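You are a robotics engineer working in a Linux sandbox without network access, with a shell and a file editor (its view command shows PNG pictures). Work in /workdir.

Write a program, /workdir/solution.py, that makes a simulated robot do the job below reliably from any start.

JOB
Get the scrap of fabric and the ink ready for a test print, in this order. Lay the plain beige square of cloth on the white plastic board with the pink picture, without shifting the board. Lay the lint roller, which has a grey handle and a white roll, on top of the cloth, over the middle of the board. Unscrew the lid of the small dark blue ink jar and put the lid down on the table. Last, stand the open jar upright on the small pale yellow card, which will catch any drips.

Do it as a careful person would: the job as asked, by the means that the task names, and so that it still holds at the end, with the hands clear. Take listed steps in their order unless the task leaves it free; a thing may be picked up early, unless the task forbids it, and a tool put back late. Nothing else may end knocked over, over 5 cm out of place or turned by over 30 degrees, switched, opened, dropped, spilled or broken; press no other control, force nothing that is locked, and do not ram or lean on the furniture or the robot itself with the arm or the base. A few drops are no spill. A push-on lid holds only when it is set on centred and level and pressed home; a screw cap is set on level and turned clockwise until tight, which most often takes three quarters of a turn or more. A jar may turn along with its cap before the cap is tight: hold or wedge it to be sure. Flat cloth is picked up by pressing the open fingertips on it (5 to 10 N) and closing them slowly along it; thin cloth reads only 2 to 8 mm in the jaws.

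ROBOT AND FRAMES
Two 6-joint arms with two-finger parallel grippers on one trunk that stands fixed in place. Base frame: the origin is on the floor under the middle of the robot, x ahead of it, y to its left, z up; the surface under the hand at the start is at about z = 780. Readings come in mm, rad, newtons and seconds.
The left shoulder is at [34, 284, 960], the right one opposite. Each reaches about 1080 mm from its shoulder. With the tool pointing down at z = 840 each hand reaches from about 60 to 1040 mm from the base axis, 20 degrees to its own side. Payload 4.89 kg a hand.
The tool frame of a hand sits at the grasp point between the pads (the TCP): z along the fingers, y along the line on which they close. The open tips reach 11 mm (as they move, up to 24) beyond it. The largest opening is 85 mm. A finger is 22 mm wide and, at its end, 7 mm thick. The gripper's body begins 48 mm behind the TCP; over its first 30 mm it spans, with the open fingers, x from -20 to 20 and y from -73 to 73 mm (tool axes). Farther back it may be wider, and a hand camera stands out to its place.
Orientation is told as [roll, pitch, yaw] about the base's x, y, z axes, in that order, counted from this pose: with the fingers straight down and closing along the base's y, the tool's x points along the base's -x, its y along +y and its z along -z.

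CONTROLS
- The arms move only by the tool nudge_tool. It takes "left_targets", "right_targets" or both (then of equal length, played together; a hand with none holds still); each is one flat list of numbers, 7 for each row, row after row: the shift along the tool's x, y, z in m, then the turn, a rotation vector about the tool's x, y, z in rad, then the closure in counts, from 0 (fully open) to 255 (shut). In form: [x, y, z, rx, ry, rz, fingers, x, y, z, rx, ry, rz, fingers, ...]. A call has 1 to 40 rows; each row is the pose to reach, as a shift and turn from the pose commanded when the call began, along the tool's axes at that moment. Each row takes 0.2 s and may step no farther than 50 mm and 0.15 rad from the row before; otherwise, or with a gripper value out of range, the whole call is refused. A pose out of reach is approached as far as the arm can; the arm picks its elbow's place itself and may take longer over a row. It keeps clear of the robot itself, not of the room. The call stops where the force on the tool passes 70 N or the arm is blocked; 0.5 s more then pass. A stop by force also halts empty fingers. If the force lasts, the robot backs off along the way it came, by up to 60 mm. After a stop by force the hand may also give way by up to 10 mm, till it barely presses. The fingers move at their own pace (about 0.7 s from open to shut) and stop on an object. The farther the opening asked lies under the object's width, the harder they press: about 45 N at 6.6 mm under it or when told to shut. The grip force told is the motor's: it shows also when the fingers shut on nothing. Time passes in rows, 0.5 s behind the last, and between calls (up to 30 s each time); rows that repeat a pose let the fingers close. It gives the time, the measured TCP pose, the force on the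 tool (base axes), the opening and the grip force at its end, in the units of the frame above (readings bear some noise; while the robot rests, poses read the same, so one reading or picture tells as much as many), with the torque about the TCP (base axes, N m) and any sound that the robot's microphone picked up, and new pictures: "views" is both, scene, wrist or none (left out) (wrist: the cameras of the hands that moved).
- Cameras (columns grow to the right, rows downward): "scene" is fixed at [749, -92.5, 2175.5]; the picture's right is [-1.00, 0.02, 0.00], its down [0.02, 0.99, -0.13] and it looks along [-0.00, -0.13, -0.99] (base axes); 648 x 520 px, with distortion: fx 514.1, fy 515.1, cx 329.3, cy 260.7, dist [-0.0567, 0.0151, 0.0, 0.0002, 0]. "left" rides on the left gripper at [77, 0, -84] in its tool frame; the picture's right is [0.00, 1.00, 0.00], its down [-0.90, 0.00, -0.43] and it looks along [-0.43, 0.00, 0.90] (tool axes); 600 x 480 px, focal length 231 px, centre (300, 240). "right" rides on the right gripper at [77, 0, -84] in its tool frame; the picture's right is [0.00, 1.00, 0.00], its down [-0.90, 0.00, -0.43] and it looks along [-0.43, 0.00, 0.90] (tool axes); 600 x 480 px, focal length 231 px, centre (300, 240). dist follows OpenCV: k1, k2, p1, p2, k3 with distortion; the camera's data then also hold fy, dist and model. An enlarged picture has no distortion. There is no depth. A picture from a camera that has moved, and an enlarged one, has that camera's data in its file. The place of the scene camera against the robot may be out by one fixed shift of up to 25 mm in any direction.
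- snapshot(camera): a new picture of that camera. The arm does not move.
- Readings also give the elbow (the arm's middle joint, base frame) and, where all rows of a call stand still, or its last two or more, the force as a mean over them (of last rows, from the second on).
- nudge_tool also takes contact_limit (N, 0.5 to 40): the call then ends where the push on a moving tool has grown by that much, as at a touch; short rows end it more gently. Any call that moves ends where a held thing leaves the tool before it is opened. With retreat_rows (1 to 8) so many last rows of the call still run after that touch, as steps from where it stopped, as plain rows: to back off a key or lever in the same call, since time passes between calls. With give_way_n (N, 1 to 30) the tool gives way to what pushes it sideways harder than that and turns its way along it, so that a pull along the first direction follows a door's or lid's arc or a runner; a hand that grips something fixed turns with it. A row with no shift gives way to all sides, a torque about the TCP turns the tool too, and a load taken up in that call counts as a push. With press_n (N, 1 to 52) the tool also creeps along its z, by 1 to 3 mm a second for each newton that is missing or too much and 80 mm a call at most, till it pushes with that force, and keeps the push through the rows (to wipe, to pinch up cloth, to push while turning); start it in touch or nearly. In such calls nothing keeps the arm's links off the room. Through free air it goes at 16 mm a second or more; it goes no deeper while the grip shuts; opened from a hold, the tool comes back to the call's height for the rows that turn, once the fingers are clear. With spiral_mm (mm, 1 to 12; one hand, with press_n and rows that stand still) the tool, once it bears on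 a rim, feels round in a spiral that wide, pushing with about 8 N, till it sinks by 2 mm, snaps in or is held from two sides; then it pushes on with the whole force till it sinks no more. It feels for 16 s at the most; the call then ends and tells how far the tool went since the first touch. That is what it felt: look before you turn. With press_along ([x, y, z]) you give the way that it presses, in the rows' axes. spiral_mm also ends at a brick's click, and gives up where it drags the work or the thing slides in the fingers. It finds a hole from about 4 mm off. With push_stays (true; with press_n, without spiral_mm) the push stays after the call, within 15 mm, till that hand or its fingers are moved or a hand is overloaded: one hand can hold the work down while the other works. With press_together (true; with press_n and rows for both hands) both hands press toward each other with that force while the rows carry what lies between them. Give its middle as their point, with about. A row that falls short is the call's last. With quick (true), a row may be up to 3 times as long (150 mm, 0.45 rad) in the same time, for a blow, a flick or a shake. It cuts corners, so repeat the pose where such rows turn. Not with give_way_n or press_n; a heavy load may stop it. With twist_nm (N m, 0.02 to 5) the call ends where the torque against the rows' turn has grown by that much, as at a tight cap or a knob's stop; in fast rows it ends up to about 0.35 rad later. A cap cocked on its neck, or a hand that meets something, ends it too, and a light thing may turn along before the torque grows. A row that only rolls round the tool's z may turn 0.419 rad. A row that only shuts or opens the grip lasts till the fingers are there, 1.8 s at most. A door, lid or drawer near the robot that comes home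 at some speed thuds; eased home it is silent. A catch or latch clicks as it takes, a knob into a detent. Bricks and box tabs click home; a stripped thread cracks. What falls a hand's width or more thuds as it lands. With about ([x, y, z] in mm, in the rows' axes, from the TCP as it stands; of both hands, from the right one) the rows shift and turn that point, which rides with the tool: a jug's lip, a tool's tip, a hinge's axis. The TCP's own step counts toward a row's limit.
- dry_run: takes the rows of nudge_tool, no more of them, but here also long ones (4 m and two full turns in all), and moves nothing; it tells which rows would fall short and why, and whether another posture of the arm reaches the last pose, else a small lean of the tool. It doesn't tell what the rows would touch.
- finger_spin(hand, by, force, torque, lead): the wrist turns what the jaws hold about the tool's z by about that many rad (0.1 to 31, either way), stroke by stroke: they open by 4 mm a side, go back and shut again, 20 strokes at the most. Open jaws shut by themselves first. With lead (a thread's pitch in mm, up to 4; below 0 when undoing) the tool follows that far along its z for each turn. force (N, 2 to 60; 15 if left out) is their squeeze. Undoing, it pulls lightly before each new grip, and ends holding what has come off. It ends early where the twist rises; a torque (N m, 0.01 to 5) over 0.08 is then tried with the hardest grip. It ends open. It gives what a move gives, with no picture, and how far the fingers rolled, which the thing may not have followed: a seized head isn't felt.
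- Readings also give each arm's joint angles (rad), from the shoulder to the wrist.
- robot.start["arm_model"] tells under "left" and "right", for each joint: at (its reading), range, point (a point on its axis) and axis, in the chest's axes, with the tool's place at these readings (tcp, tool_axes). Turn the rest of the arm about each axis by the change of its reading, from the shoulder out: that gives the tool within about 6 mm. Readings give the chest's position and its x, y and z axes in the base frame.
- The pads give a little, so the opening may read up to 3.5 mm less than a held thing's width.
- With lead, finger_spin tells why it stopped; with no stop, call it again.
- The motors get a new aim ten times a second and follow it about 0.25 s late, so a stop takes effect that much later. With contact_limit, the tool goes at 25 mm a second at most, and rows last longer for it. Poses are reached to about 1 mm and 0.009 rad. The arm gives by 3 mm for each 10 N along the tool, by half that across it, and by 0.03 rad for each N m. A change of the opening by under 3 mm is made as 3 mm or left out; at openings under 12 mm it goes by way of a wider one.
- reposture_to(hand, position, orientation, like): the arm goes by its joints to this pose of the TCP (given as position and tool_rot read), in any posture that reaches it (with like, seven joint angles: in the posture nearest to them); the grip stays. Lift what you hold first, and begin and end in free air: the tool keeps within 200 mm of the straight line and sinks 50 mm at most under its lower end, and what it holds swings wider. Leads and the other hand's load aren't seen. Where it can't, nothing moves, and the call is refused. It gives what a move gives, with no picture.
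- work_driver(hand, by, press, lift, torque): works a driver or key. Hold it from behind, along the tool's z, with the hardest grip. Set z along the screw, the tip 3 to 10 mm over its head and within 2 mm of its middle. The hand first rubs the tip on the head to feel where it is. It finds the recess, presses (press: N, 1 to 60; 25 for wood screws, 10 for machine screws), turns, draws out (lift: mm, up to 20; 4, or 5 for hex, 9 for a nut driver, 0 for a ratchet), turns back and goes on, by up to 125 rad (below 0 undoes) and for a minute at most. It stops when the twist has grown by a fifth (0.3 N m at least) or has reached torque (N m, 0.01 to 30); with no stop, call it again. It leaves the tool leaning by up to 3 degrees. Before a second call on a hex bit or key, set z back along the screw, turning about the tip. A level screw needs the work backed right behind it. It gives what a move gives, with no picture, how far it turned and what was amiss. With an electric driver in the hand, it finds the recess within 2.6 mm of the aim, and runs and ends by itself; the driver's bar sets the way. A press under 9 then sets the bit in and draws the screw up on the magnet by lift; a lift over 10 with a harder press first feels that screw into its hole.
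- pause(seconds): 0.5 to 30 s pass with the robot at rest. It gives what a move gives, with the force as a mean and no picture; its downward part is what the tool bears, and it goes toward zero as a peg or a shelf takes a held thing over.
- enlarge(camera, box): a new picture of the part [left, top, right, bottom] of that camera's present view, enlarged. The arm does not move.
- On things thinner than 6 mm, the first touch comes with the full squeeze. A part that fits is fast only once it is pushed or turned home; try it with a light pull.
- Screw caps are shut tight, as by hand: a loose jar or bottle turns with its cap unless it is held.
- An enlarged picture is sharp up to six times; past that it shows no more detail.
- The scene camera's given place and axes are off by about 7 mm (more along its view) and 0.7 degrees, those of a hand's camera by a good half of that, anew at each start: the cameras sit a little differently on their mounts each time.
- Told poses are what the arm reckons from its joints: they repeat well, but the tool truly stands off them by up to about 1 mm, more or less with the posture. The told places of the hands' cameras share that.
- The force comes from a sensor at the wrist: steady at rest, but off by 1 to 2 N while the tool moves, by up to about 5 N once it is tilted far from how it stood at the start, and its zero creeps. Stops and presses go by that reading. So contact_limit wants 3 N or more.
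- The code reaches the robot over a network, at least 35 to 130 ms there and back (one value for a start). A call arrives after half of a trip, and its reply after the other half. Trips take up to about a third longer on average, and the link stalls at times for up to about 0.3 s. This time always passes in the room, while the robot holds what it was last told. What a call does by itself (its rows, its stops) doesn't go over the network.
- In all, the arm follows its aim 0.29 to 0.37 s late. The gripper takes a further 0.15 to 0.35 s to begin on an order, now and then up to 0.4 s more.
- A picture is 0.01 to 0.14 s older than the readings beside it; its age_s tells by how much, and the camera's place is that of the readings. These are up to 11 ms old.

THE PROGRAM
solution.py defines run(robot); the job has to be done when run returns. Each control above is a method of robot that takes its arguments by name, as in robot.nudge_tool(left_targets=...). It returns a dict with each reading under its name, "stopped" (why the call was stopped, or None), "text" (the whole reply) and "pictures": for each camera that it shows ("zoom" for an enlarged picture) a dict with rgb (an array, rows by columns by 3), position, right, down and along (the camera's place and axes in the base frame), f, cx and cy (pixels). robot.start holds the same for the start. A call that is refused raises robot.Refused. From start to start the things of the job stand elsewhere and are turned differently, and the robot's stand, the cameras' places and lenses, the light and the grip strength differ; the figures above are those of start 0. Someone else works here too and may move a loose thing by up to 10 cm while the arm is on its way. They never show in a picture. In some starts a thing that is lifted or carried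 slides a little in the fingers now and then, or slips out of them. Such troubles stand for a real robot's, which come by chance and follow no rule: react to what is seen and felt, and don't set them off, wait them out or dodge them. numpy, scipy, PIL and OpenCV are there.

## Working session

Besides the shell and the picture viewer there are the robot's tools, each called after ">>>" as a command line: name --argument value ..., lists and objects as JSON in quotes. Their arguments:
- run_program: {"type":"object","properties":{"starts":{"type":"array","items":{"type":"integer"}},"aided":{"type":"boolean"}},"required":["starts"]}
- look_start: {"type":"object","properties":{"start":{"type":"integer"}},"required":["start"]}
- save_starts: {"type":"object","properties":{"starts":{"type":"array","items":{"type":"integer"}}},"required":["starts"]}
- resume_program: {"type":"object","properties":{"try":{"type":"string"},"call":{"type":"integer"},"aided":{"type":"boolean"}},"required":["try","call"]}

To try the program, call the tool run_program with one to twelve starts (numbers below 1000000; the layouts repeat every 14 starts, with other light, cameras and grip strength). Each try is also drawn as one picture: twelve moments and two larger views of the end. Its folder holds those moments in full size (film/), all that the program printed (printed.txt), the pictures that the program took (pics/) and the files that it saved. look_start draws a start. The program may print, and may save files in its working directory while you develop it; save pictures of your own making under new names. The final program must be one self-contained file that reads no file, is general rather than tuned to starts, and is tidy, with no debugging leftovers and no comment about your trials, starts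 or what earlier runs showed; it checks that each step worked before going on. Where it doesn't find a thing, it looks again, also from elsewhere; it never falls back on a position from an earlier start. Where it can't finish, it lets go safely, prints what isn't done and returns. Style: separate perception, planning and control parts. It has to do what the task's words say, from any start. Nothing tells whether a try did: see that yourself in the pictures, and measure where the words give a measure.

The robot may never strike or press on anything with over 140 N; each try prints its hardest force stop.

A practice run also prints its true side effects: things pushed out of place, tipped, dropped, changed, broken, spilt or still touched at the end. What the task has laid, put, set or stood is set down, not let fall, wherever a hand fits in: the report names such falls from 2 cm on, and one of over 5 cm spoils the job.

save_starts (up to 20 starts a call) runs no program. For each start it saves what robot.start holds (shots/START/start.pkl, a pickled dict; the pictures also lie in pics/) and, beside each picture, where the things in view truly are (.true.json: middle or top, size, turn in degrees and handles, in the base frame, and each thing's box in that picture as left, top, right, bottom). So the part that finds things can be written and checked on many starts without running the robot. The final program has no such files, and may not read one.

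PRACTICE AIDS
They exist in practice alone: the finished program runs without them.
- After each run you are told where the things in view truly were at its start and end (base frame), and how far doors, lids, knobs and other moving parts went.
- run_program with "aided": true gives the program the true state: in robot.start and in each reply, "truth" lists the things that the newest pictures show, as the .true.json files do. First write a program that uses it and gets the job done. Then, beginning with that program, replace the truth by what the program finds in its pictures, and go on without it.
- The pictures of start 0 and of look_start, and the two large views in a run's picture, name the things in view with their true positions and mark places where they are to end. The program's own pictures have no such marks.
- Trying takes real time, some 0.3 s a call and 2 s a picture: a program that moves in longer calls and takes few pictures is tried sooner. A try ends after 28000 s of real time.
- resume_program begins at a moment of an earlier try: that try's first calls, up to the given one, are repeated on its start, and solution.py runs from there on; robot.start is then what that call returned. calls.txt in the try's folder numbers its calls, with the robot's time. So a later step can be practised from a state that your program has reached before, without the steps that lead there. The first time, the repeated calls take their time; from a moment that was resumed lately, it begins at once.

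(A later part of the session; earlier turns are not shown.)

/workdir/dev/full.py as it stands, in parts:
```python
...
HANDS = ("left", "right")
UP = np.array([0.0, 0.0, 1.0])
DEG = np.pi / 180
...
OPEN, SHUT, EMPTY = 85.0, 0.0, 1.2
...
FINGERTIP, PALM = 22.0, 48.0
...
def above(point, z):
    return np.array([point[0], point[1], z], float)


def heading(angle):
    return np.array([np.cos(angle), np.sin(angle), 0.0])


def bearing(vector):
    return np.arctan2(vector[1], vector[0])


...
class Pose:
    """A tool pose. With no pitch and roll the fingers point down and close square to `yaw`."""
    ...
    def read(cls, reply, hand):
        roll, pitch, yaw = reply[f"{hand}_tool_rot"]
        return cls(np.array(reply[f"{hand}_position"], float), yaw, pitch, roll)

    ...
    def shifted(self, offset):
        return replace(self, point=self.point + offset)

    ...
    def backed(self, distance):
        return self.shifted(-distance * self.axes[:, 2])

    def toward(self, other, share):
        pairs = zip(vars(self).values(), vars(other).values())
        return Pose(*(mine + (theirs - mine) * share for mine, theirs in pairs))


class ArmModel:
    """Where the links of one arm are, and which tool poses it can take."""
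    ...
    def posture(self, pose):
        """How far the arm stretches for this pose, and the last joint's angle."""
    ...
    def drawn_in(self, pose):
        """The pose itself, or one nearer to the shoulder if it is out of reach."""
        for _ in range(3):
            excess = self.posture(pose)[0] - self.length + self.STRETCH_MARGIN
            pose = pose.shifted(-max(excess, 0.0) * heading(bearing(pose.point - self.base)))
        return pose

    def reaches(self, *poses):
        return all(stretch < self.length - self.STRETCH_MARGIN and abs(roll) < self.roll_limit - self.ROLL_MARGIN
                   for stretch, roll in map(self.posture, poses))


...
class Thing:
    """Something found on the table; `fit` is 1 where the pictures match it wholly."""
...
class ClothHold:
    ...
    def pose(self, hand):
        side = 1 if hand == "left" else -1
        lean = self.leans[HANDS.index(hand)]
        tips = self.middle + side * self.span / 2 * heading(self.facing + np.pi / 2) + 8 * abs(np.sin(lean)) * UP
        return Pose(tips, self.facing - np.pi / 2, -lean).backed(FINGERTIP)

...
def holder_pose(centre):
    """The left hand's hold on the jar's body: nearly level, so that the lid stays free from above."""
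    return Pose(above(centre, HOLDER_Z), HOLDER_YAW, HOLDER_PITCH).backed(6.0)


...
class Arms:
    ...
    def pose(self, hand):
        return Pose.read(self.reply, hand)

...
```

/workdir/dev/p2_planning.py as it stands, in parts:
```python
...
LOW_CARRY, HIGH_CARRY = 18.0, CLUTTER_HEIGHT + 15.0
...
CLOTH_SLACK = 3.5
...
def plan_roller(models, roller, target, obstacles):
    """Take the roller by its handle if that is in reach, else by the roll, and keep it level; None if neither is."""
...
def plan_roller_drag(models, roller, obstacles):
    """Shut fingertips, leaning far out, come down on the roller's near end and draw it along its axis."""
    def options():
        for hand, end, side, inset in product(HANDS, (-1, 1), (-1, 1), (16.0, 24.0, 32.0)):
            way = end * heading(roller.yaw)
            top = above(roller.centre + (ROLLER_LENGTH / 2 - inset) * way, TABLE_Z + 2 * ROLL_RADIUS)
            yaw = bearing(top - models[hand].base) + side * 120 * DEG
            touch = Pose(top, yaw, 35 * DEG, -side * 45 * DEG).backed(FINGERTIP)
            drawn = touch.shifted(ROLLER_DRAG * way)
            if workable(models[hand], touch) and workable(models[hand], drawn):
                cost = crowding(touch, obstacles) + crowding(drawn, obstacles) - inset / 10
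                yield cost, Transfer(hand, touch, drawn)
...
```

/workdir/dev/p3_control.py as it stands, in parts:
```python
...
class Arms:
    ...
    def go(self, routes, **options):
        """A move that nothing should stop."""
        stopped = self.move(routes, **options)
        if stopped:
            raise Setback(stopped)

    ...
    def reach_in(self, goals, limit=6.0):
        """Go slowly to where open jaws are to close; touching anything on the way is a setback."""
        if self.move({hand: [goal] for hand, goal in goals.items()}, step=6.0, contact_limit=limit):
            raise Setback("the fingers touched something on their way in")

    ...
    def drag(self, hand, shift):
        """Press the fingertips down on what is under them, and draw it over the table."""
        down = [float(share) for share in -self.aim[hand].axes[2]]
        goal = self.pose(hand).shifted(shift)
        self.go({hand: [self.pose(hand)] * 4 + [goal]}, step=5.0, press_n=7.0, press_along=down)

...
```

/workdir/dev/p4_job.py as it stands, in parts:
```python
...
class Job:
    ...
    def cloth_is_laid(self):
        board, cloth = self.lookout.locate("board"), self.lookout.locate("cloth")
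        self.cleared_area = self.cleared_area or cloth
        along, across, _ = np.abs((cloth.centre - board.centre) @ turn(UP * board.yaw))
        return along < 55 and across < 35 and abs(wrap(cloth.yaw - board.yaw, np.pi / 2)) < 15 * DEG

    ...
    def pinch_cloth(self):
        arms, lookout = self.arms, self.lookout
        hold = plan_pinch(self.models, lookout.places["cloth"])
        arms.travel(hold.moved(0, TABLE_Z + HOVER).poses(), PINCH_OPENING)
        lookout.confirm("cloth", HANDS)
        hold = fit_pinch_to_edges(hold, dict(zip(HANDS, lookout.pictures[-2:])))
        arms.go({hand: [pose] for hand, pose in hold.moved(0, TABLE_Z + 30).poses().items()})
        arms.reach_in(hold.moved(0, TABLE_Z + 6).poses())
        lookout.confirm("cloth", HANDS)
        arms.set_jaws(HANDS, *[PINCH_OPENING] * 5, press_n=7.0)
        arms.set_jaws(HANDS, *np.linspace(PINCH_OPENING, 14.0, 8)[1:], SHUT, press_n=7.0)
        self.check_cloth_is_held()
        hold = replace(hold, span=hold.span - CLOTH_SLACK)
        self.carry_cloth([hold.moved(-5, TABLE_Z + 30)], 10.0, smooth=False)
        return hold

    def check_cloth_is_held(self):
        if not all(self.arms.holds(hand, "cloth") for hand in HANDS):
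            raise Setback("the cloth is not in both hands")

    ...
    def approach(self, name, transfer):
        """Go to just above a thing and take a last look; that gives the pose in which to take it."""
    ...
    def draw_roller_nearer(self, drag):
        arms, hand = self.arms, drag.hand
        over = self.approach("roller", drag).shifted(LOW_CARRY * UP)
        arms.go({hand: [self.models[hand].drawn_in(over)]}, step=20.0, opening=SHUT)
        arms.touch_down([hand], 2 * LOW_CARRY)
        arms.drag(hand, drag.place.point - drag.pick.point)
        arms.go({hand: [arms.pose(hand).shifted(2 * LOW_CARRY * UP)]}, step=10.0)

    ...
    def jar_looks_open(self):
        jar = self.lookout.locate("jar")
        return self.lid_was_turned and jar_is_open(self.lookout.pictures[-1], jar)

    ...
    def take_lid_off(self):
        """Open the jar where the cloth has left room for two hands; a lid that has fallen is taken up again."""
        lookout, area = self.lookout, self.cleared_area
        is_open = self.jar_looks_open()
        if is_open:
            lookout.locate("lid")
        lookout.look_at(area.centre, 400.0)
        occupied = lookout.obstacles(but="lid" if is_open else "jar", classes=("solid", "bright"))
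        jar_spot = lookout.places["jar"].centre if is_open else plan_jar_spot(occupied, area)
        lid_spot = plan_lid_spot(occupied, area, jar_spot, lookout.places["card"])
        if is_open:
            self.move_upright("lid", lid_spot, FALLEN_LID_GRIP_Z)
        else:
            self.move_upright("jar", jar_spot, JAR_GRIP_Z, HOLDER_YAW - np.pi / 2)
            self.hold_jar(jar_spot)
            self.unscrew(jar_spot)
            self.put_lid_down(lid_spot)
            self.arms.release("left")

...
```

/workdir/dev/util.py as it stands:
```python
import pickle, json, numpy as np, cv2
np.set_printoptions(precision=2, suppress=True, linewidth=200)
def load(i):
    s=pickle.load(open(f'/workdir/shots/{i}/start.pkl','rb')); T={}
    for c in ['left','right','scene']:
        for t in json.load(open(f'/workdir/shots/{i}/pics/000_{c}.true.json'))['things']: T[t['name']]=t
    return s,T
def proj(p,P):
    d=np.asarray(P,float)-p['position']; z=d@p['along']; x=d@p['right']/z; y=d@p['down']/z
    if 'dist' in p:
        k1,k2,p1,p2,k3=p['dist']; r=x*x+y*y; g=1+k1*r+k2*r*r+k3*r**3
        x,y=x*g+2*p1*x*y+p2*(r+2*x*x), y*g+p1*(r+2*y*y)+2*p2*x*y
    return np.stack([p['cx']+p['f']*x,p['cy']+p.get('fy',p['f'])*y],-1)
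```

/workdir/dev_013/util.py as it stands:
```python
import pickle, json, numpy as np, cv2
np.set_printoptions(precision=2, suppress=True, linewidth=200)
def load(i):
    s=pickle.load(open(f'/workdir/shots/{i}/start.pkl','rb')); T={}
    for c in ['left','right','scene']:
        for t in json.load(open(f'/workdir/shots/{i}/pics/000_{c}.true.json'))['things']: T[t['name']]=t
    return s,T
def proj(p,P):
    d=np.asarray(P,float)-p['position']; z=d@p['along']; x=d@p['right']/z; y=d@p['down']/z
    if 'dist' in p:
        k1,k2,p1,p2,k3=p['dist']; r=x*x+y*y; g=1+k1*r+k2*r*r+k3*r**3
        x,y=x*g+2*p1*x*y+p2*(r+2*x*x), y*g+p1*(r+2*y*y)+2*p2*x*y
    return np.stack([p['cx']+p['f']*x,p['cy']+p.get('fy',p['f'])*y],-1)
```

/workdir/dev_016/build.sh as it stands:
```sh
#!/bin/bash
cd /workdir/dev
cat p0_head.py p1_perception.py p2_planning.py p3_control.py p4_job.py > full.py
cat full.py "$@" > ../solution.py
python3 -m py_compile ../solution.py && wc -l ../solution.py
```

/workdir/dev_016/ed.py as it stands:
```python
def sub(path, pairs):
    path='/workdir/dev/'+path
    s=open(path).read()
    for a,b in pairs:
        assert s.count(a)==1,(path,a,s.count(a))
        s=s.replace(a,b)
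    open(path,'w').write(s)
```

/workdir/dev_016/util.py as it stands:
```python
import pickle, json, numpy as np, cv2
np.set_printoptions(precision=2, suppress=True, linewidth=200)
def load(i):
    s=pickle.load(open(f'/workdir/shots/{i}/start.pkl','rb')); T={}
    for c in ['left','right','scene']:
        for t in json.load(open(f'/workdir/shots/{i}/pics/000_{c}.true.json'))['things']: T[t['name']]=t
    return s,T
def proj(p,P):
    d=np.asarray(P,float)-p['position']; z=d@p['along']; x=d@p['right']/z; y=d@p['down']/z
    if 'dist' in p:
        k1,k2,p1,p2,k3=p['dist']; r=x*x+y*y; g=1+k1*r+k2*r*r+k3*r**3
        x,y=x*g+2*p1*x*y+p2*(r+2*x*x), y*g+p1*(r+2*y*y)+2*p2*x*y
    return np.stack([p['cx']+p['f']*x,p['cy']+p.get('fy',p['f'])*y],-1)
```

View /workdir/runs/022_start499999/film.png

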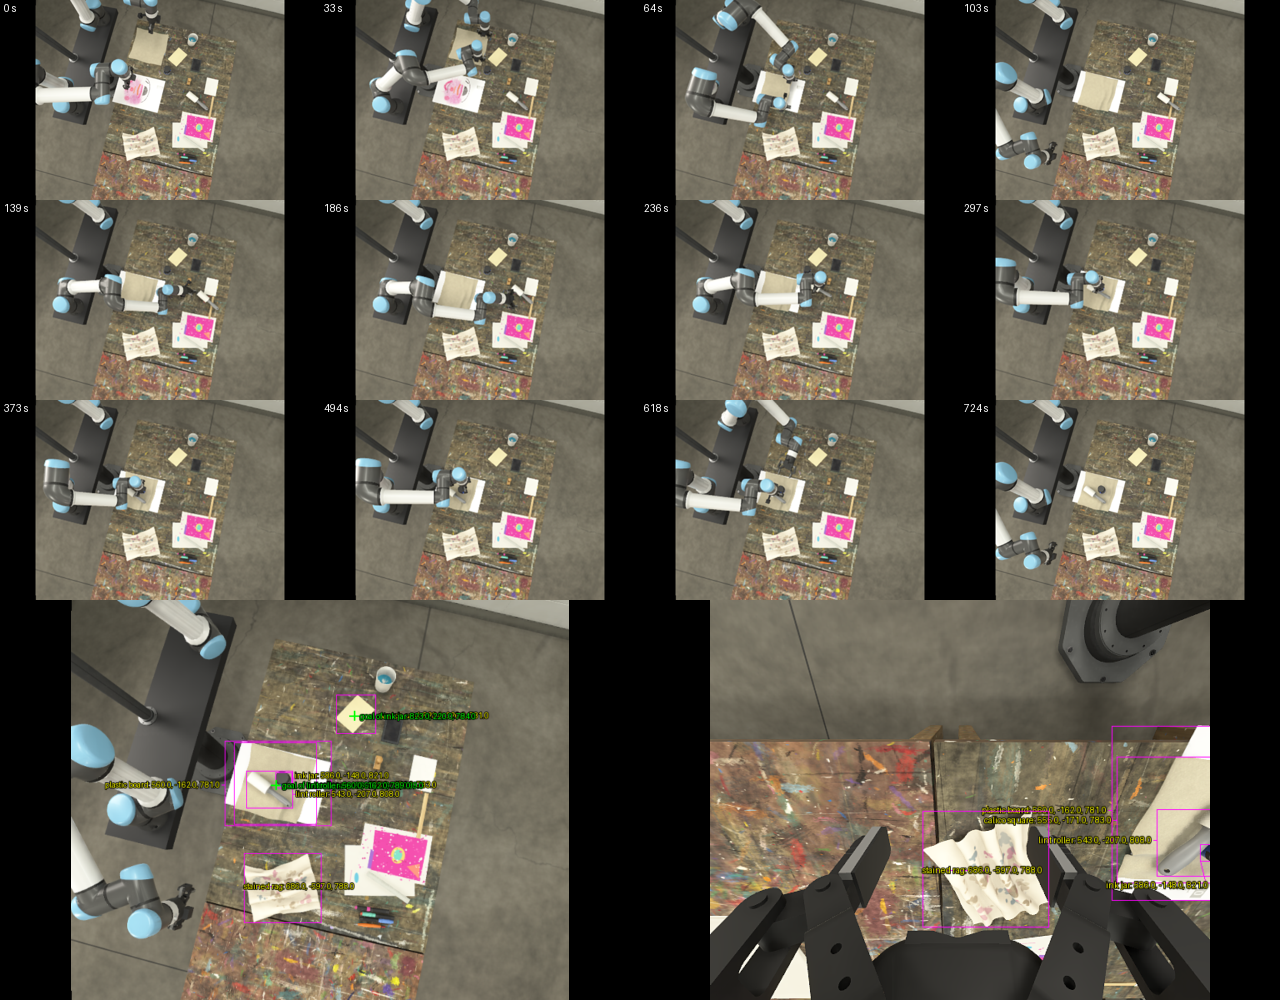

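```bash
cd /workdir/dev; cat lg.sh; sed -n 1,175p ../runs/022_start499999/log.txt | cut -c1-260
```

```text
#!/bin/bash
# lg.sh run from to
awk -v a=$2 -v b=$3 '/^[0-9]/{n=$1} n>=a && n<=b' /workdir/runs/$1/log.txt | grep -v " snap " | sed -E 's/_run_code\///; s/\{.*\}//; s/\[.stopped in row ([0-9]+)[^:]*: (.{24}).*/STOP\1 \2/; s/, /,/g' | cut -c1-${4:-210}
1 t=103.4 overview/park/travel  |r [399.7, -680.2, 1020.0] rpy[0, 0, 0] F[-0.3, 0.4, 0.7] w84.7 g0.0 
2 snap scene overview/take/picture
      find cloth ['scene'] ([547.5, -148.5], -3.2, 0.94, 0.84) ('TRUE', [555.0, -171.0, 783.0], None, None, 0.99)
      find board ['scene'] ([563.2, -140.8], -0.8, 0.93, 0.32) ('TRUE', [560.0, -162.0, 781.0], -91.0, 0, None)
      find roller ['scene'] ([1173.6, -103.1], 155.8, 0.81, 1.0) ('TRUE', [1169.0, -121.0, 806.0], 156.0, 0, None)
      find jar ['scene'] ([767.2, 85.2], 0.0, 0.82, 1.0) ('TRUE', [760.0, 69.0, 819.0], -90.0, 0, None)
      find card ['scene'] ([830.2, 242.9], 60.8, 0.96, 1.0) ('TRUE', [823.0, 220.0, 781.0], -119.0, 0, None)
3 t=112.4 _close_look/look_at/travel  |r [586.2, -126.9, 1164.2] rpy[0, 0, 29] F[0.2, -0.3, 0.2] w84.7 g0.0 
4 snap right look_at/take/picture
      find board ['right'] ([554.3, -165.7], -0.8, 0.91, 0.29) ('TRUE', [560.0, -162.0, 781.0], -91.0, 0, None)
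5 snap right look_at/take/picture
      find cloth ['right'] ([541.0, -175.0], -2.6, 0.92, 0.86) ('TRUE', [555.0, -171.0, 783.0], None, None, 0.99)
6 t=115.2 _close_look/look_at/travel  |r [579.3, -153.7, 1163.5] rpy[0, 0, 28] F[0.1, 0.3, 0.4] w84.7 g0.0 
7 snap right look_at/take/picture
      find board ['right'] ([553.5, -166.5], -0.8, 0.91, 0.31) ('TRUE', [560.0, -162.0, 781.0], -91.0, 0, None)
8 t=119.0 _close_look/look_at/travel  |r [1028.1, -146.2, 965.1] rpy[0, -50, 16] F[0.0, 0.0, 1.7] w84.7 g0.1 
9 snap right look_at/take/picture
      find roller ['right'] ([1161.5, -123.6], 154.8, 0.64, 1.0) ('TRUE', [1169.0, -121.0, 806.0], 156.0, 0, None)
10 t=130.4 draw_roller_nearer/approach/travel  |r [998.4, -120.4, 901.9] rpy[45, 35, -102] F[0.2, -0.4, 2.4] w84.7 g0.1 
11 snap right confirm/take/picture
      find roller ['right'] ([1181.0, -118.5], 156.6, 0.74, 1.0) ('TRUE', [1169.0, -121.0, 806.0], 156.0, 0, None)
12 t=133.1 work_through/lay_roller/draw_roller_nearer  |r [1079.2, -96.2, 862.3] rpy[45, 35, -102] F[0.0, -0.3, 2.7] w0.0 g33.1 
13 t=135.1 lay_roller/draw_roller_nearer/touch_down {'contact_limit': 4.0} |r [1079.3, -96.4, 851.1] rpy[45, 35, -102] F[0.1, -0.1, 3.1] w0.0 g33.6 ["stopped in row 7 (right hand): the force on the tool changed by as much as was asked; the commanded pose now l
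14 t=139.4 lay_roller/draw_roller_nearer/drag {'press_n': 7.0, 'press_along': [-0.5712270194231158, -0.5836297822967409, 0.5771273425313016]} |r [1016.1, -66.6, 836.3] rpy[45, 35, -102] F[0.5, -0.4, 2.1] w0.0 g33.6 
15 t=140.9 work_through/lay_roller/draw_roller_nearer  |r [1016.2, -66.7, 872.2] rpy[45, 35, -102] F[0.3, -0.3, 2.2] w0.0 g33.0 
16 t=148.2 _close_look/look_at/travel  |r [579.9, -155.2, 1164.3] rpy[0, 0, 27] F[0.2, 0.0, -0.1] w85.3 g0.2 
17 snap right look_at/take/picture
      find board ['right'] ([554.7, -167.3], -0.8, 0.91, 0.31) ('TRUE', [560.0, -162.0, 781.0], -91.0, 0, None)
18 t=152.0 _close_look/look_at/travel  |r [1034.6, -157.1, 966.0] rpy[0, -50, 15] F[-0.1, -0.8, 2.2] w85.3 g0.1 
19 snap right look_at/take/picture
      find roller ['right'] ([1154.9, -112.2], 145.8, 0.68, 1.0) ('TRUE', [1161.0, -112.0, 806.0], 151.0, 18, None)
20 t=163.3 draw_roller_nearer/approach/travel  |r [991.1, -97.2, 901.7] rpy[45, 35, -101] F[0.7, -0.2, 2.3] w85.3 g0.1 
21 snap right confirm/take/picture
      find roller ['right'] ([1172.4, -111.5], 150.8, 0.67, 1.0) ('TRUE', [1161.0, -112.0, 806.0], 151.0, 18, None)
22 t=167.4 work_through/lay_roller/draw_roller_nearer  |r [1072.4, -74.6, 861.9] rpy[45, 34, -101] F[0.0, -0.2, 2.1] w0.0 g31.0 
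23 t=169.3 lay_roller/draw_roller_nearer/touch_down {'contact_limit': 4.0} |r [1072.2, -74.5, 852.6] rpy[45, 34, -101] F[-0.2, -0.7, 2.7] w0.0 g32.1 ["stopped in row 7 (right hand): the force on the tool changed by as much as was asked; the commanded pose now 
24 t=173.8 lay_roller/draw_roller_nearer/drag {'press_n': 7.0, 'press_along': [-0.5662920142398371, -0.5808169051413858, 0.5847778016564673]} |r [1015.3, -35.2, 852.6] rpy[45, 34, -101] F[1.8, -1.1, 7.2] w0.0 g32.1 
25 t=175.3 work_through/lay_roller/draw_roller_nearer  |r [1015.2, -34.7, 885.6] rpy[45, 35, -101] F[0.0, -0.4, 1.7] w0.0 g31.4 
26 t=182.6 _close_look/look_at/travel  |r [580.2, -153.8, 1163.9] rpy[0, 0, 27] F[-0.5, -0.1, 0.2] w85.3 g0.0 
27 snap right look_at/take/picture
      find board ['right'] ([553.8, -166.2], -0.8, 0.9, 0.31) ('TRUE', [560.0, -162.0, 781.0], -91.0, 0, None)
28 t=186.4 _close_look/look_at/travel  |r [1025.7, -151.7, 964.7] rpy[1, -50, 15] F[0.0, -0.5, 1.9] w85.3 g0.0 
29 snap right look_at/take/picture
      find roller ['right'] ([1095.0, -75.7], 150.8, 0.71, 1.0) ('TRUE', [1104.0, -72.0, 806.0], 151.0, 18, None)
30 t=189.7 _close_look/look_at/travel  |r [984.1, -113.3, 988.0] rpy[0, -40, 19] F[0.1, -0.4, 0.9] w85.3 g0.1 
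31 snap right look_at/take/picture
      find roller ['right'] ([1096.3, -75.6], 150.8, 0.73, 1.0) ('TRUE', [1104.0, -72.0, 806.0], 151.0, 18, None)
32 t=199.3 pick_up/approach/travel  |r [964.0, -51.5, 885.4] rpy[-22, 42, 151] F[0.1, -0.5, 2.1] w85.3 g0.0 
33 snap right confirm/take/picture
      find roller ['right'] ([1110.3, -71.2], 150.8, 0.8, 1.0) ('TRUE', [1104.0, -72.0, 806.0], 151.0, 18, None)
34 t=201.1 work_through/lay_roller/pick_up  |r [998.7, -46.5, 865.4] rpy[-22, 42, 151] F[-0.3, -0.5, 1.8] w85.3 g0.2 
35 t=204.6 lay_roller/pick_up/reach_in {'contact_limit': 6.0} |r [1050.8, -44.8, 818.0] rpy[-22, 43, 151] F[-0.4, -0.2, 1.8] w85.3 g0.0 
36 t=206.7 pick_up/grip/set_jaws  |r [1050.9, -44.4, 818.5] rpy[-22, 42, 151] F[-0.1, -0.9, 4.2] w54.4 g46.6 
37 t=210.6 work_through/lay_roller/carry  |r [1039.0, -48.9, 932.5] rpy[-22, 42, 151] F[0.2, -0.9, 0.1] w54.4 g46.2 
38 t=215.0 work_through/lay_roller/carry  |r [794.7, -91.5, 934.4] rpy[-22, 42, 151] F[0.3, -0.5, 1.1] w0.0 g38.3 ['heard: thud', 'stopped in row 19 (right hand): the held thing left the tool; the commanded pose is now the measured one']
39 t=215.9 work_through/let_go/set_jaws  |r [794.7, -91.5, 934.5] rpy[-22, 42, 151] F[0.3, -0.1, 1.5] w0.0 g38.0 
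40 t=223.0 _close_look/look_at/travel  |r [578.5, -153.0, 1163.1] rpy[0, 0, 27] F[-0.1, -0.1, -0.2] w84.7 g0.0 
41 snap right look_at/take/picture
      find board ['right'] ([553.0, -167.0], -0.8, 0.91, 0.31) ('TRUE', [560.0, -162.0, 781.0], -91.0, 0, None)
42 t=226.8 _close_look/look_at/travel  |r [856.7, -118.1, 1019.0] rpy[0, -10, 21] F[0.5, -0.2, 0.8] w84.7 g0.1 
43 snap right look_at/take/picture
      find roller ['right'] ([899.2, -78.2], 162.6, 0.9, 1.0) ('TRUE', [907.0, -77.0, 806.0], 163.0, 18, None)
44 t=229.8 _close_look/look_at/travel  |r [862.5, -93.2, 1015.4] rpy[0, -20, 22] F[-0.3, -0.1, 0.4] w84.7 g0.0 
45 snap right look_at/take/picture
      find roller ['right'] ([899.8, -78.8], 163.4, 0.88, 1.0) ('TRUE', [907.0, -77.0, 806.0], 163.0, 18, None)
46 t=234.6 pick_up/approach/travel  |r [871.4, -70.3, 907.8] rpy[0, 0, -17] F[-0.1, -0.1, -0.3] w84.7 g0.0 
47 snap right confirm/take/picture
      find roller ['right'] ([898.7, -73.9], 163.4, 0.89, 1.0) ('TRUE', [907.0, -77.0, 806.0], 163.0, 18, None)
48 t=236.2 work_through/lay_roller/pick_up  |r [869.9, -64.5, 879.2] rpy[0, 0, -17] F[-0.1, 0.1, 0.4] w84.7 g0.1 
49 t=239.8 lay_roller/pick_up/reach_in {'contact_limit': 6.0} |r [869.9, -65.6, 808.0] rpy[0, 0, -17] F[-0.1, 0.1, -0.1] w84.7 g0.1 
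50 t=241.9 pick_up/grip/set_jaws  |r [869.9, -65.5, 808.3] rpy[0, 0, -17] F[0.0, -0.2, 0.0] w51.3 g46.7 
51 t=244.9 work_through/lay_roller/carry  |r [869.7, -65.0, 893.3] rpy[0, 0, -17] F[0.1, -0.3, -0.8] w51.3 g46.1 
52 t=250.8 work_through/lay_roller/carry  |r [529.0, -159.8, 896.5] rpy[0, 0, -17] F[0.4, 0.2, -1.1] w51.3 g46.8 
53 t=252.7 work_through/lay_roller/carry  |r [529.2, -159.5, 830.0] rpy[0, 0, -17] F[-0.2, 0.0, -0.9] w51.3 g46.5 
54 t=255.3 lay_roller/carry/touch_down {'contact_limit': 4.0} |r [529.7, -159.7, 810.8] rpy[0, 0, -17] F[0.2, 0.1, 1.3] w51.3 g46.4 ["stopped in row 10 (right hand): the force on the tool changed by as much as was asked; the commanded pose now lies on the row'
55 t=257.0 carry/release/set_jaws  |r [529.6, -159.7, 810.9] rpy[0, 0, -17] F[-0.1, 0.1, 1.3] w75.1 g0.1 
56 t=258.5 carry/release/withdraw  |r [529.0, -159.8, 910.9] rpy[0, 0, -17] F[-0.4, 0.1, 0.5] w75.1 g0.0 
57 t=260.8 _close_look/look_at/travel  |r [577.8, -154.7, 1164.0] rpy[0, 0, 27] F[-1.0, -0.2, 0.1] w85.3 g0.0 
58 snap right look_at/take/picture
      find board ['right'] ([554.2, -165.8], -0.8, 0.89, 0.31) ('TRUE', [560.0, -162.0, 781.0], -91.0, 0, None)
59 t=262.6 _close_look/look_at/travel  |r [596.8, -149.1, 1014.0] rpy[0, 0, 27] F[-0.2, 0.1, 0.8] w85.3 g0.1 
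60 snap right look_at/take/picture
      find roller ['right'] ([558.6, -172.9], 163.4, 0.85, 1.0) ('TRUE', [567.0, -171.0, 808.0], 163.0, 18, None)
61 t=266.8 _close_look/look_at/travel  |r [773.1, 90.7, 998.1] rpy[0, -10, 36] F[-0.5, -0.3, 0.2] w85.3 g0.1 
62 snap right look_at/take/picture
      find jar ['right'] ([754.6, 64.6], 0.0, 0.83, 1.0) ('TRUE', [760.0, 69.0, 819.0], -90.0, 0, None)
63 t=270.4 take_lid_off/look_at/travel  |r [572.7, -159.2, 1094.7] rpy[0, 0, 27] F[-0.5, 0.0, -0.2] w85.3 g0.1 
64 snap right look_at/take/picture
65 t=274.4 pick_up/approach/travel  |r [755.0, 64.1, 929.8] rpy[0, 0, 0] F[-0.6, -0.4, 0.7] w85.3 g0.1 
66 snap right confirm/take/picture
      find jar ['right'] ([752.4, 69.1], 0.0, 0.78, 1.0) ('TRUE', [760.0, 69.0, 819.0], -90.0, 0, None)
67 t=275.4 take_lid_off/move_upright/pick_up  |r [753.2, 69.0, 900.8] rpy[0, 0, 0] F[-0.4, -0.2, 0.3] w85.3 g0.1 
68 t=279.0 move_upright/pick_up/reach_in {'contact_limit': 6.0} |r [751.9, 68.8, 829.2] rpy[0, 0, 0] F[-0.3, 0.0, 0.0] w85.3 g0.1 
69 t=281.1 pick_up/grip/set_jaws  |r [751.8, 69.3, 829.4] rpy[0, 0, 0] F[-0.1, 0.3, 1.1] w61.5 g47.1 
70 t=285.0 take_lid_off/move_upright/carry  |r [751.8, 70.0, 944.3] rpy[0, 0, 0] F[-0.5, -0.2, -2.2] w61.5 g46.4 
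71 t=297.0 take_lid_off/move_upright/carry {'contact_limit': 4.0} |r [581.5, -147.7, 945.1] rpy[0, 0, -10] F[0.0, -0.1, -1.7] w61.5 g46.2 
72 t=299.3 take_lid_off/move_upright/carry  |r [581.0, -148.1, 847.3] rpy[0, 0, -10] F[-0.2, -0.8, -1.6] w61.5 g46.3 
73 t=301.4 move_upright/carry/touch_down {'contact_limit': 4.0} |r [580.8, -148.4, 834.5] rpy[0, 0, -10] F[-0.1, 0.1, -1.3] w61.5 g46.8 ["stopped in row 8 (right hand): the force on the tool changed by as much as was asked; the commanded pose now lies on the r
74 t=303.7 carry/release/set_jaws  |r [581.0, -148.4, 834.5] rpy[0, 0, -10] F[-0.2, 0.1, 0.4] w85.3 g0.0 
75 t=305.2 carry/release/withdraw  |r [581.6, -147.9, 934.1] rpy[0, 0, -10] F[-0.4, -0.5, -0.6] w85.3 g0.1 
76 t=309.9 take_lid_off/hold_jar/travel  |r [570.3, -207.9, 970.4] rpy[0, 0, 80] F[-0.2, -0.2, 0.7] w85.3 g0.0 
77 t=315.8 take_lid_off/hold_jar/travel  |l [597.8, -48.1, 940.6] rpy[1, 75, 80] F[-0.5, -1.7, 0.7] w85.3 g0.1 
78 t=317.7 work_through/take_lid_off/hold_jar  |l [592.7, -84.6, 831.9] rpy[0, 75, 80] F[-0.9, -1.8, 0.8] w85.3 g0.0 
79 snap right confirm/take/picture
      find jar ['right'] ([584.1, -155.3], 0.0, 0.82, 0.58) ('TRUE', [585.0, -149.0, 821.0], -99.0, 0, None)
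80 t=320.6 take_lid_off/hold_jar/reach_in {'contact_limit': 8.0} |l [587.7, -120.7, 827.5] rpy[-2, 75, 78] F[-0.6, -2.0, 0.3] w85.3 g0.0 ['the left forearm leant on something, up to 60 N', 'hardest press of base, trunk or arm so far: 51 N', 'stops so far: 1', 
81 t=322.1 work_through/let_go/withdraw  |l [604.7, -24.6, 853.0] rpy[-2, 75, 78] F[-0.8, -2.2, 0.1] w85.3 g0.0 ['the left forearm leant on something, up to 12 N', 'hardest press of base, trunk or arm so far: 51 N', 'stops so far: 1']
82 t=328.2 look_at/park/travel  |l [399.8, 599.2, 1021.5] rpy[0, 0, 0] F[-0.4, -0.6, -0.1] w85.3 g0.1 ['hardest press of base, trunk or arm so far: 51 N', 'stops so far: 1']
83 t=331.7 _close_look/look_at/travel  |r [624.6, -134.6, 994.6] rpy[0, 0, 27] F[-0.7, -0.3, 0.3] w85.3 g0.0 ['hardest press of base, trunk or arm so far: 51 N', 'stops so far: 1']
84 snap right look_at/take/picture
      find jar ['right'] ([581.7, -151.1], 0.0, 0.89, 1.0) ('TRUE', [585.0, -149.0, 821.0], -99.0, 0, None)
85 t=334.1 take_lid_off/look_at/travel  |r [572.4, -159.2, 1093.8] rpy[0, 0, 27] F[0.4, -0.5, 0.5] w85.3 g0.0 ['hardest press of base, trunk or arm so far: 51 N', 'stops so far: 1']
86 snap right look_at/take/picture
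87 t=337.0 pick_up/approach/travel  |r [582.2, -151.4, 929.7] rpy[0, 0, 0] F[-0.9, -0.9, 0.1] w85.3 g0.1 ['hardest press of base, trunk or arm so far: 51 N', 'stops so far: 1']
88 snap right confirm/take/picture
      find jar ['right'] ([579.5, -149.3], 0.0, 0.8, 1.0) ('TRUE', [585.0, -149.0, 821.0], -99.0, 0, None)
89 t=338.0 take_lid_off/move_upright/pick_up  |r [579.3, -148.9, 899.8] rpy[0, 0, 0] F[-0.3, -0.2, 0.3] w85.3 g0.2 ['hardest press of base, trunk or arm so far: 51 N', 'stops so far: 1']
90 t=341.5 move_upright/pick_up/reach_in {'contact_limit': 6.0} |r [579.6, -148.8, 830.8] rpy[0, 0, 0] F[-0.7, -0.5, 0.5] w85.3 g0.0 ['hardest press of base, trunk or arm so far: 51 N', 'stops so far: 1']
91 t=343.6 pick_up/grip/set_jaws  |r [579.6, -148.8, 830.7] rpy[0, 0, 0] F[-0.7, -0.5, 0.7] w61.2 g46.5 ['hardest press of base, trunk or arm so far: 51 N', 'stops so far: 1']
92 t=345.1 take_lid_off/move_upright/carry  |r [579.5, -148.8, 849.5] rpy[0, 0, 0] F[-0.6, 0.3, 2.8] w56.8 g17.4 ['hardest press of base, trunk or arm so far: 51 N', 'stops so far: 1']
93 t=346.6 work_through/let_go/set_jaws  |r [579.6, -149.3, 849.6] rpy[0, 0, 0] F[-0.2, -0.4, 0.6] w56.8 g45.9 ['hardest press of base, trunk or arm so far: 51 N', 'stops so far: 1']
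94 t=347.6 work_through/let_go/touch_down {'contact_limit': 4.0} |r [579.7, -149.2, 850.0] rpy[0, 0, 0] F[-1.1, -0.4, 0.9] w56.8 g44.3 ['hardest press of base, trunk or arm so far: 51 N', 'stops so far: 1', "stopped in row 2 (right hand): the force on the tool
95 t=349.4 let_go/release/set_jaws  |r [579.5, -149.2, 849.2] rpy[0, 0, 0] F[-0.3, -0.3, 0.3] w80.9 g0.0 ['hardest press of base, trunk or arm so far: 51 N', 'stops so far: 1']
96 t=350.9 let_go/release/withdraw  |r [579.8, -150.0, 948.9] rpy[0, 0, 0] F[0.0, -0.3, 0.2] w80.9 g0.1 ['hardest press of base, trunk or arm so far: 51 N', 'stops so far: 1']
97 t=353.4 _close_look/look_at/travel  |r [619.9, -128.0, 993.6] rpy[0, 0, 27] F[-0.1, -0.1, 0.2] w84.7 g0.0 ['hardest press of base, trunk or arm so far: 51 N', 'stops so far: 1']
98 snap right look_at/take/picture
      find jar ['right'] ([580.7, -150.6], 0.0, 0.88, 1.0) ('TRUE', [584.0, -149.0, 821.0], -105.0, 0, None)
99 t=355.8 take_lid_off/look_at/travel  |r [571.9, -159.0, 1094.0] rpy[0, 0, 27] F[-0.2, -0.1, 0.9] w84.7 g0.0 ['hardest press of base, trunk or arm so far: 51 N', 'stops so far: 1']
100 snap right look_at/take/picture
101 t=358.8 pick_up/approach/travel  |r [580.6, -150.5, 930.1] rpy[0, 0, 0] F[-0.1, -0.6, 1.1] w84.7 g0.1 ['hardest press of base, trunk or arm so far: 51 N', 'stops so far: 1']
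102 snap right confirm/take/picture
      find jar ['right'] ([578.3, -149.1], 0.0, 0.82, 1.0) ('TRUE', [584.0, -149.0, 821.0], -105.0, 0, None)
103 t=359.8 take_lid_off/move_upright/pick_up  |r [578.4, -148.7, 900.1] rpy[0, 0, 0] F[-0.5, 0.0, 0.9] w84.7 g0.0 ['hardest press of base, trunk or arm so far: 51 N', 'stops so far: 1']
104 t=363.3 move_upright/pick_up/reach_in {'contact_limit': 6.0} |r [578.4, -148.6, 830.4] rpy[0, 1, 0] F[-0.2, -1.0, 0.4] w84.7 g0.0 ['hardest press of base, trunk or arm so far: 51 N', 'stops so far: 1']
105 t=365.4 pick_up/grip/set_jaws  |r [578.3, -148.7, 830.4] rpy[0, 1, 0] F[-0.1, -1.1, 0.5] w59.5 g46.9 ['hardest press of base, trunk or arm so far: 51 N', 'stops so far: 1']
106 t=366.7 take_lid_off/move_upright/carry  |r [578.2, -148.8, 847.8] rpy[0, 1, 0] F[-0.3, -0.6, -1.4] w59.5 g46.7 ['hardest press of base, trunk or arm so far: 51 N', 'stops so far: 1']
107 t=368.0 take_lid_off/move_upright/carry {'contact_limit': 4.0} |r [580.9, -147.8, 848.2] rpy[0, 0, -10] F[-0.1, -1.0, -1.8] w59.5 g46.5 ['hardest press of base, trunk or arm so far: 51 N', 'stops so far: 1']
108 t=370.5 move_upright/carry/touch_down {'contact_limit': 4.0} |r [580.8, -148.0, 830.3] rpy[0, 0, -10] F[-0.8, -0.5, -1.2] w59.5 g46.2 ['hardest press of base, trunk or arm so far: 51 N', 'stops so far: 1', "stopped in row 10 (right hand): the force on the 
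109 t=372.5 carry/release/set_jaws  |r [580.9, -148.0, 830.5] rpy[0, 0, -10] F[-0.3, -0.4, 0.3] w84.0 g0.0 ['hardest press of base, trunk or arm so far: 51 N', 'stops so far: 1']
110 t=374.0 carry/release/withdraw  |r [579.9, -147.3, 930.8] rpy[0, 0, -10] F[-0.5, -0.3, 0.4] w84.0 g0.0 ['hardest press of base, trunk or arm so far: 51 N', 'stops so far: 1']
111 t=378.7 take_lid_off/hold_jar/travel  |r [570.2, -206.9, 969.2] rpy[-1, 0, 80] F[0.6, -0.1, 0.0] w84.0 g0.0 ['hardest press of base, trunk or arm so far: 51 N', 'stops so far: 1']
112 t=384.6 take_lid_off/hold_jar/travel  |l [598.4, -46.8, 939.3] rpy[1, 75, 81] F[-0.4, -1.9, 0.5] w85.3 g0.0 ['hardest press of base, trunk or arm so far: 51 N', 'stops so far: 1']
113 t=386.5 work_through/take_lid_off/hold_jar  |l [592.5, -85.9, 832.3] rpy[0, 75, 80] F[0.0, -1.6, 0.8] w85.3 g0.0 ['hardest press of base, trunk or arm so far: 51 N', 'stops so far: 1']
114 snap right confirm/take/picture
      find jar ['right'] ([585.9, -155.8], 0.0, 0.79, 0.56) ('TRUE', [587.0, -149.0, 821.0], -115.0, 0, None)
115 t=389.3 take_lid_off/hold_jar/reach_in {'contact_limit': 8.0} |l [587.9, -119.3, 828.6] rpy[-2, 75, 78] F[-0.5, -1.8, 0.5] w85.3 g0.0 ['the left forearm leant on something, up to 60 N', 'hardest press of base, trunk or arm so far: 55 N', 'stops so far: 2',
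116 t=390.8 work_through/let_go/withdraw  |l [604.7, -23.5, 853.0] rpy[-2, 75, 78] F[-0.5, -2.3, 0.5] w85.3 g0.0 ['the left forearm leant on something, up to 14 N', 'hardest press of base, trunk or arm so far: 55 N', 'stops so far: 2']
117 t=396.9 look_at/park/travel  |l [402.1, 600.0, 1022.1] rpy[0, 0, 0] F[0.3, -0.3, 0.2] w85.3 g0.2 ['hardest press of base, trunk or arm so far: 55 N', 'stops so far: 2']
118 t=400.4 _close_look/look_at/travel  |r [626.1, -135.2, 994.6] rpy[0, 0, 27] F[-0.3, -0.5, 0.6] w84.0 g0.0 ['hardest press of base, trunk or arm so far: 55 N', 'stops so far: 2']
119 snap right look_at/take/picture
      find jar ['right'] ([583.2, -151.2], 0.0, 0.88, 1.0) ('TRUE', [587.0, -149.0, 821.0], -115.0, 0, None)
120 t=402.8 take_lid_off/look_at/travel  |r [572.7, -159.2, 1092.9] rpy[0, 0, 27] F[0.4, 0.3, 0.6] w84.0 g0.0 ['hardest press of base, trunk or arm so far: 55 N', 'stops so far: 2']
121 snap right look_at/take/picture
122 t=405.6 pick_up/approach/travel  |r [583.1, -151.4, 930.3] rpy[0, 0, 0] F[-0.2, -0.1, 0.6] w84.0 g0.0 ['hardest press of base, trunk or arm so far: 55 N', 'stops so far: 2']
123 snap right confirm/take/picture
      find jar ['right'] ([581.8, -149.2], 0.0, 0.82, 1.0) ('TRUE', [587.0, -149.0, 821.0], -115.0, 0, None)
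124 t=406.6 take_lid_off/move_upright/pick_up  |r [581.7, -148.3, 900.2] rpy[0, 0, 0] F[0.0, 0.2, 0.6] w84.0 g0.1 ['hardest press of base, trunk or arm so far: 55 N', 'stops so far: 2']
125 t=410.1 move_upright/pick_up/reach_in {'contact_limit': 6.0} |r [581.4, -149.0, 830.2] rpy[0, 0, 0] F[-0.1, -0.4, 0.1] w84.0 g0.1 ['hardest press of base, trunk or arm so far: 55 N', 'stops so far: 2']
126 t=412.3 pick_up/grip/set_jaws  |r [581.5, -149.7, 830.2] rpy[0, 0, 0] F[0.7, -0.1, 0.1] w61.5 g46.6 ['hardest press of base, trunk or arm so far: 55 N', 'stops so far: 2']
127 t=413.6 take_lid_off/move_upright/carry  |r [581.2, -150.0, 847.9] rpy[0, 1, -1] F[-0.4, -0.2, -2.0] w61.5 g46.8 ['hardest press of base, trunk or arm so far: 55 N', 'stops so far: 2']
128 t=414.9 take_lid_off/move_upright/carry {'contact_limit': 4.0} |r [580.8, -147.5, 847.8] rpy[0, 0, -10] F[-0.1, -0.2, -2.1] w61.5 g46.5 ['hardest press of base, trunk or arm so far: 55 N', 'stops so far: 2']
129 t=417.4 move_upright/carry/touch_down {'contact_limit': 4.0} |r [581.3, -147.9, 830.5] rpy[0, 0, -10] F[-0.1, -0.9, -1.5] w61.5 g46.5 ['hardest press of base, trunk or arm so far: 55 N', 'stops so far: 2', "stopped in row 10 (right hand): the force on the 
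130 t=419.3 carry/release/set_jaws  |r [581.3, -147.9, 830.8] rpy[0, -1, -10] F[-0.3, -0.1, 0.4] w85.3 g0.1 ['hardest press of base, trunk or arm so far: 55 N', 'stops so far: 2']
131 t=420.7 carry/release/withdraw  |r [580.1, -149.0, 930.9] rpy[1, -1, -10] F[0.1, -0.3, 0.0] w85.3 g0.1 ['hardest press of base, trunk or arm so far: 55 N', 'stops so far: 2']
132 t=425.4 take_lid_off/hold_jar/travel  |r [570.0, -207.0, 969.5] rpy[0, 0, 80] F[-0.6, 0.1, -0.7] w85.3 g0.0 ['hardest press of base, trunk or arm so far: 55 N', 'stops so far: 2']
133 t=431.5 take_lid_off/hold_jar/travel  |l [598.9, -46.9, 939.0] rpy[0, 75, 80] F[-1.0, -2.3, 0.2] w85.3 g0.0 ['hardest press of base, trunk or arm so far: 55 N', 'stops so far: 2']
134 t=433.4 work_through/take_lid_off/hold_jar  |l [591.3, -85.4, 831.9] rpy[0, 75, 80] F[-0.5, -1.9, 0.3] w85.3 g0.1 ['hardest press of base, trunk or arm so far: 55 N', 'stops so far: 2']
135 snap right confirm/take/picture
      find jar ['right'] ([587.4, -154.4], 0.0, 0.84, 0.53) ('TRUE', [587.0, -149.0, 821.0], -124.0, 0, None)
136 t=436.4 take_lid_off/hold_jar/reach_in {'contact_limit': 8.0} |l [587.6, -125.0, 827.3] rpy[-2, 75, 78] F[-0.2, -2.1, 0.0] w85.3 g0.1 ['the left forearm leant on something, up to 60 N', 'hardest press of base, trunk or arm so far: 59 N', 'stops so far: 3',
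137 t=437.9 work_through/let_go/withdraw  |l [604.2, -29.4, 852.2] rpy[-2, 75, 78] F[-0.9, -2.6, 0.2] w85.3 g0.0 ['the left forearm leant on something, up to 16 N', 'hardest press of base, trunk or arm so far: 59 N', 'stops so far: 3']
138 t=444.0 look_at/park/travel  |l [401.3, 600.3, 1021.6] rpy[0, 0, 0] F[-0.1, -0.6, 0.6] w85.3 g0.0 ['hardest press of base, trunk or arm so far: 59 N', 'stops so far: 3']
139 t=447.5 _close_look/look_at/travel  |r [628.2, -133.2, 994.2] rpy[0, 0, 27] F[0.2, -0.8, -0.3] w85.3 g0.0 ['hardest press of base, trunk or arm so far: 59 N', 'stops so far: 3']
140 snap right look_at/take/picture
      find jar ['right'] ([584.0, -150.6], 0.0, 0.87, 1.0) ('TRUE', [587.0, -149.0, 821.0], -124.0, 0, None)
```

```bash
cd /workdir/dev; cat > /tmp/x.py <<'E'
import sys; sys.path.insert(0,'/workdir/dev')
exec(open('/workdir/dev/full.py').read())
from util import load
s,T=load(3); m=ArmModel(s,'left')
def w1(pose):
    axes = pose.axes
    wrist = pose.point - m.tool_length * axes[:, 2] - m.base
    swing = bearing(wrist) - np.arcsin(np.clip(m.offset / np.hypot(*wrist[:2]), -1, 1))
    across = heading(swing + np.pi / 2)
    link = np.cross(axes[:, 2], across); link /= np.linalg.norm(link)
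    return m.base+wrist - m.wrist_link * link - m.offset * across, np.degrees(np.arccos(abs(axes[:,2]@across)))
print(m.base,m.offset)
for y in range(-150,351,50):
    print(y,[ (int(w1(holder_pose(np.array([x,y,0.])))[0][2]-780), int(w1(holder_pose(np.array([x,y,0.])))[1]), m.reaches(holder_pose(np.array([x,y,0.])))) for x in range(380,701,80)])
E
python3 /tmp/x.py; grep -h "hold_jar/grip\|hold_jar/reach_in" ../runs/01[456]*/log.txt | sed -E 's/.*\|l (\[[^]]*\]).*/\1/' | sort | uniq | awk -F'[][,]' '{print int($2/10)*10, int($3/10)*10}' | sort | uniq -c
```

```text
[ 60.08 420.09 959.8 ] -133.99430535977206
-150 [(25, 22, True), (34, 19, True), (44, 18, True), (53, 16, True), (63, 16, True)]
-100 [(40, 18, True), (53, 16, True), (65, 15, True), (75, 15, True), (85, 15, True)]
-50 [(69, 15, True), (83, 15, True), (95, 15, True), (103, 15, True), (110, 15, True)]
0 [(113, 15, True), (122, 15, True), (127, 15, True), (131, 15, True), (134, 16, True)]
50 [(153, 17, True), (153, 17, True), (153, 17, True), (153, 17, True), (153, 17, True)]
100 [(174, 23, True), (172, 22, True), (169, 21, True), (168, 20, True), (166, 20, True)]
150 [(184, 29, True), (181, 27, True), (179, 25, True), (177, 24, True), (175, 23, True)]
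200 [(189, 37, True), (187, 32, True), (185, 30, True), (183, 28, True), (181, 26, True)]
250 [(191, 43, True), (190, 38, True), (188, 34, True), (186, 32, True), (185, 30, True)]
300 [(193, 50, True), (192, 43, True), (190, 39, True), (189, 36, True), (187, 33, True)]
350 [(194, 55, True), (193, 48, True), (192, 43, True), (190, 40, True), (189, 37, True)]
      4 470 130
      2 470 170
      4 480 120
      2 480 130
      2 480 180
      2 520 120
      7 520 130
      6 520 180
      2 520 190
      2 530 120
      2 530 170
      2 530 180
      8 570 130
      2 570 180
      6 580 130
      6 580 180
```

```bash
cd /workdir/dev; python3 - <<'E'
from ed import sub
sub('p2_planning.py',[
("product(HANDS, (-1, 1), (-1, 1), (16.0, 24.0, 32.0))","product(HANDS, (-1, 1), (-1, 1), (10.0, 17.0, 24.0))"),
('''            touch = Pose(top, yaw, 35 * DEG, -side * 45 * DEG).backed(FINGERTIP)
''','''            leaning = Pose(top, yaw, 35 * DEG, -side * 45 * DEG)
            lowest_corner = leaning.axes @ [-11.0, 7.0 * side, FINGERTIP]
            touch = leaning.shifted(-lowest_corner)
'''),
])
sub('p3_control.py',[("the fingers touched something on their way in","the hand met something on its way in")])
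sub('p4_job.py',[
('''        over = self.approach("roller", drag).shifted(LOW_CARRY * UP)
        arms.go({hand: [self.models[hand].drawn_in(over)]}, step=20.0, opening=SHUT)
''','''        between_views = drag.pick.toward(self.approach("roller", drag), 0.5)
        arms.go({hand: [between_views.shifted(LOW_CARRY * UP)]}, step=20.0, opening=SHUT)
'''),
('''        self.cleared_area = self.cleared_area or cloth
''',''),
('''        self.check_cloth_is_held()
        hold = replace(hold, span=hold.span - CLOTH_SLACK)
''','''        self.check_cloth_is_held()
        self.cleared_area = self.cleared_area or lookout.places["cloth"]
        hold = replace(hold, span=hold.span - CLOTH_SLACK)
'''),
('''        lookout, area = self.lookout, self.cleared_area
        is_open = self.jar_looks_open()
''','''        lookout, is_open = self.lookout, self.jar_looks_open()
        area = self.cleared_area or lookout.places["jar"]
'''),
])
E
./build.sh dbg.py; cat > /tmp/x.py <<'E'
import sys; sys.path.insert(0,'/workdir/dev')
exec(open('/workdir/dev/full.py').read())
from util import load
none=np.zeros((0,2))
d=lambda *a: np.degrees(a).round().astype(int).tolist()
for side in (-1,1):
    p=Pose(np.zeros(3),side*120*DEG,35*DEG,-side*45*DEG); print(p.axes@[-11.0, 7.0 * side, FINGERTIP],p.axes@[-11.0, -7.0 * side, FINGERTIP])
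for i in (3,12,7):
  s,T=load(i); M={h:ArmModel(s,h) for h in HANDS}
  r0=Thing(above(T['lint roller']['centre'],0),np.radians(T['lint roller']['yaw'])); b=above(T['plastic board']['centre'],0)
  for dist,a,dy in product((100,75),(-45,-20,0,20,45,70),(-10,0,10)):
    r=Thing(r0.centre+dist*heading(a*DEG),r0.yaw+dy*DEG)
    p=plan_roller(M,r,b,none)
    if p: 
        if p.pick.pitch<-21*DEG and dy==0: print(i,dist,a,dy,'grip',p.hand,round((p.pick.point-r.centre)@heading(r.yaw)),d(p.pick.yaw,p.pick.pitch,p.pick.roll))
        continue
    try:
        p=plan_roller_drag(M,r,none); print(i,dist,a,dy,'drag',p.hand,round((p.pick.backed(-FINGERTIP).point-r.centre)@heading(r.yaw)),d(p.pick.yaw),round(M[p.hand].posture(p.pick)[0]-M[p.hand].length), bool(plan_roller(M,Thing(r.centre+p.place.point-p.pick.point,r.yaw),b,none)))
    except Setback: print(i,dist,a,dy,'FAIL')
E
python3 /tmp/x.py
```

```text
1305 ../solution.py
[ 10.56  -2.92 -23.11] [ 16.3  -12.79 -15.  ]
[ 10.56   2.92 -23.11] [ 16.3   12.79 -15.  ]
3 100 -20 -10 drag right 89 [-104] -15 True
3 100 -20 0 drag right 81 [-104] -22 True
3 100 0 -10 FAIL
3 100 0 0 drag right 95 [-102] -17 True
3 100 0 10 drag right 80 [-103] -16 True
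3 100 20 -10 FAIL
3 100 20 0 FAIL
3 100 20 10 drag right 87 [-101] -17 True
3 100 45 -10 FAIL
3 100 45 0 drag right 89 [-98] -15 True
3 100 45 10 drag right 80 [-99] -21 True
3 100 70 -10 drag left 78 [-143] -31 True
3 75 -20 -10 drag right 82 [-103] -31 True
3 75 0 -10 drag right 83 [-102] -19 True
3 75 20 -10 drag right 83 [-100] -15 True
3 75 20 0 drag right 81 [-101] -27 True
3 75 45 -10 drag right 83 [-99] -22 True
3 75 70 -10 drag left 78 [-144] -29 True
12 100 -20 0 grip right -80 [-7, -28, 12]
12 100 0 0 grip right -82 [-7, -28, 22]
12 100 20 0 grip right -82 [-7, -28, 22]
12 100 45 0 grip right -80 [-7, -28, 12]
```

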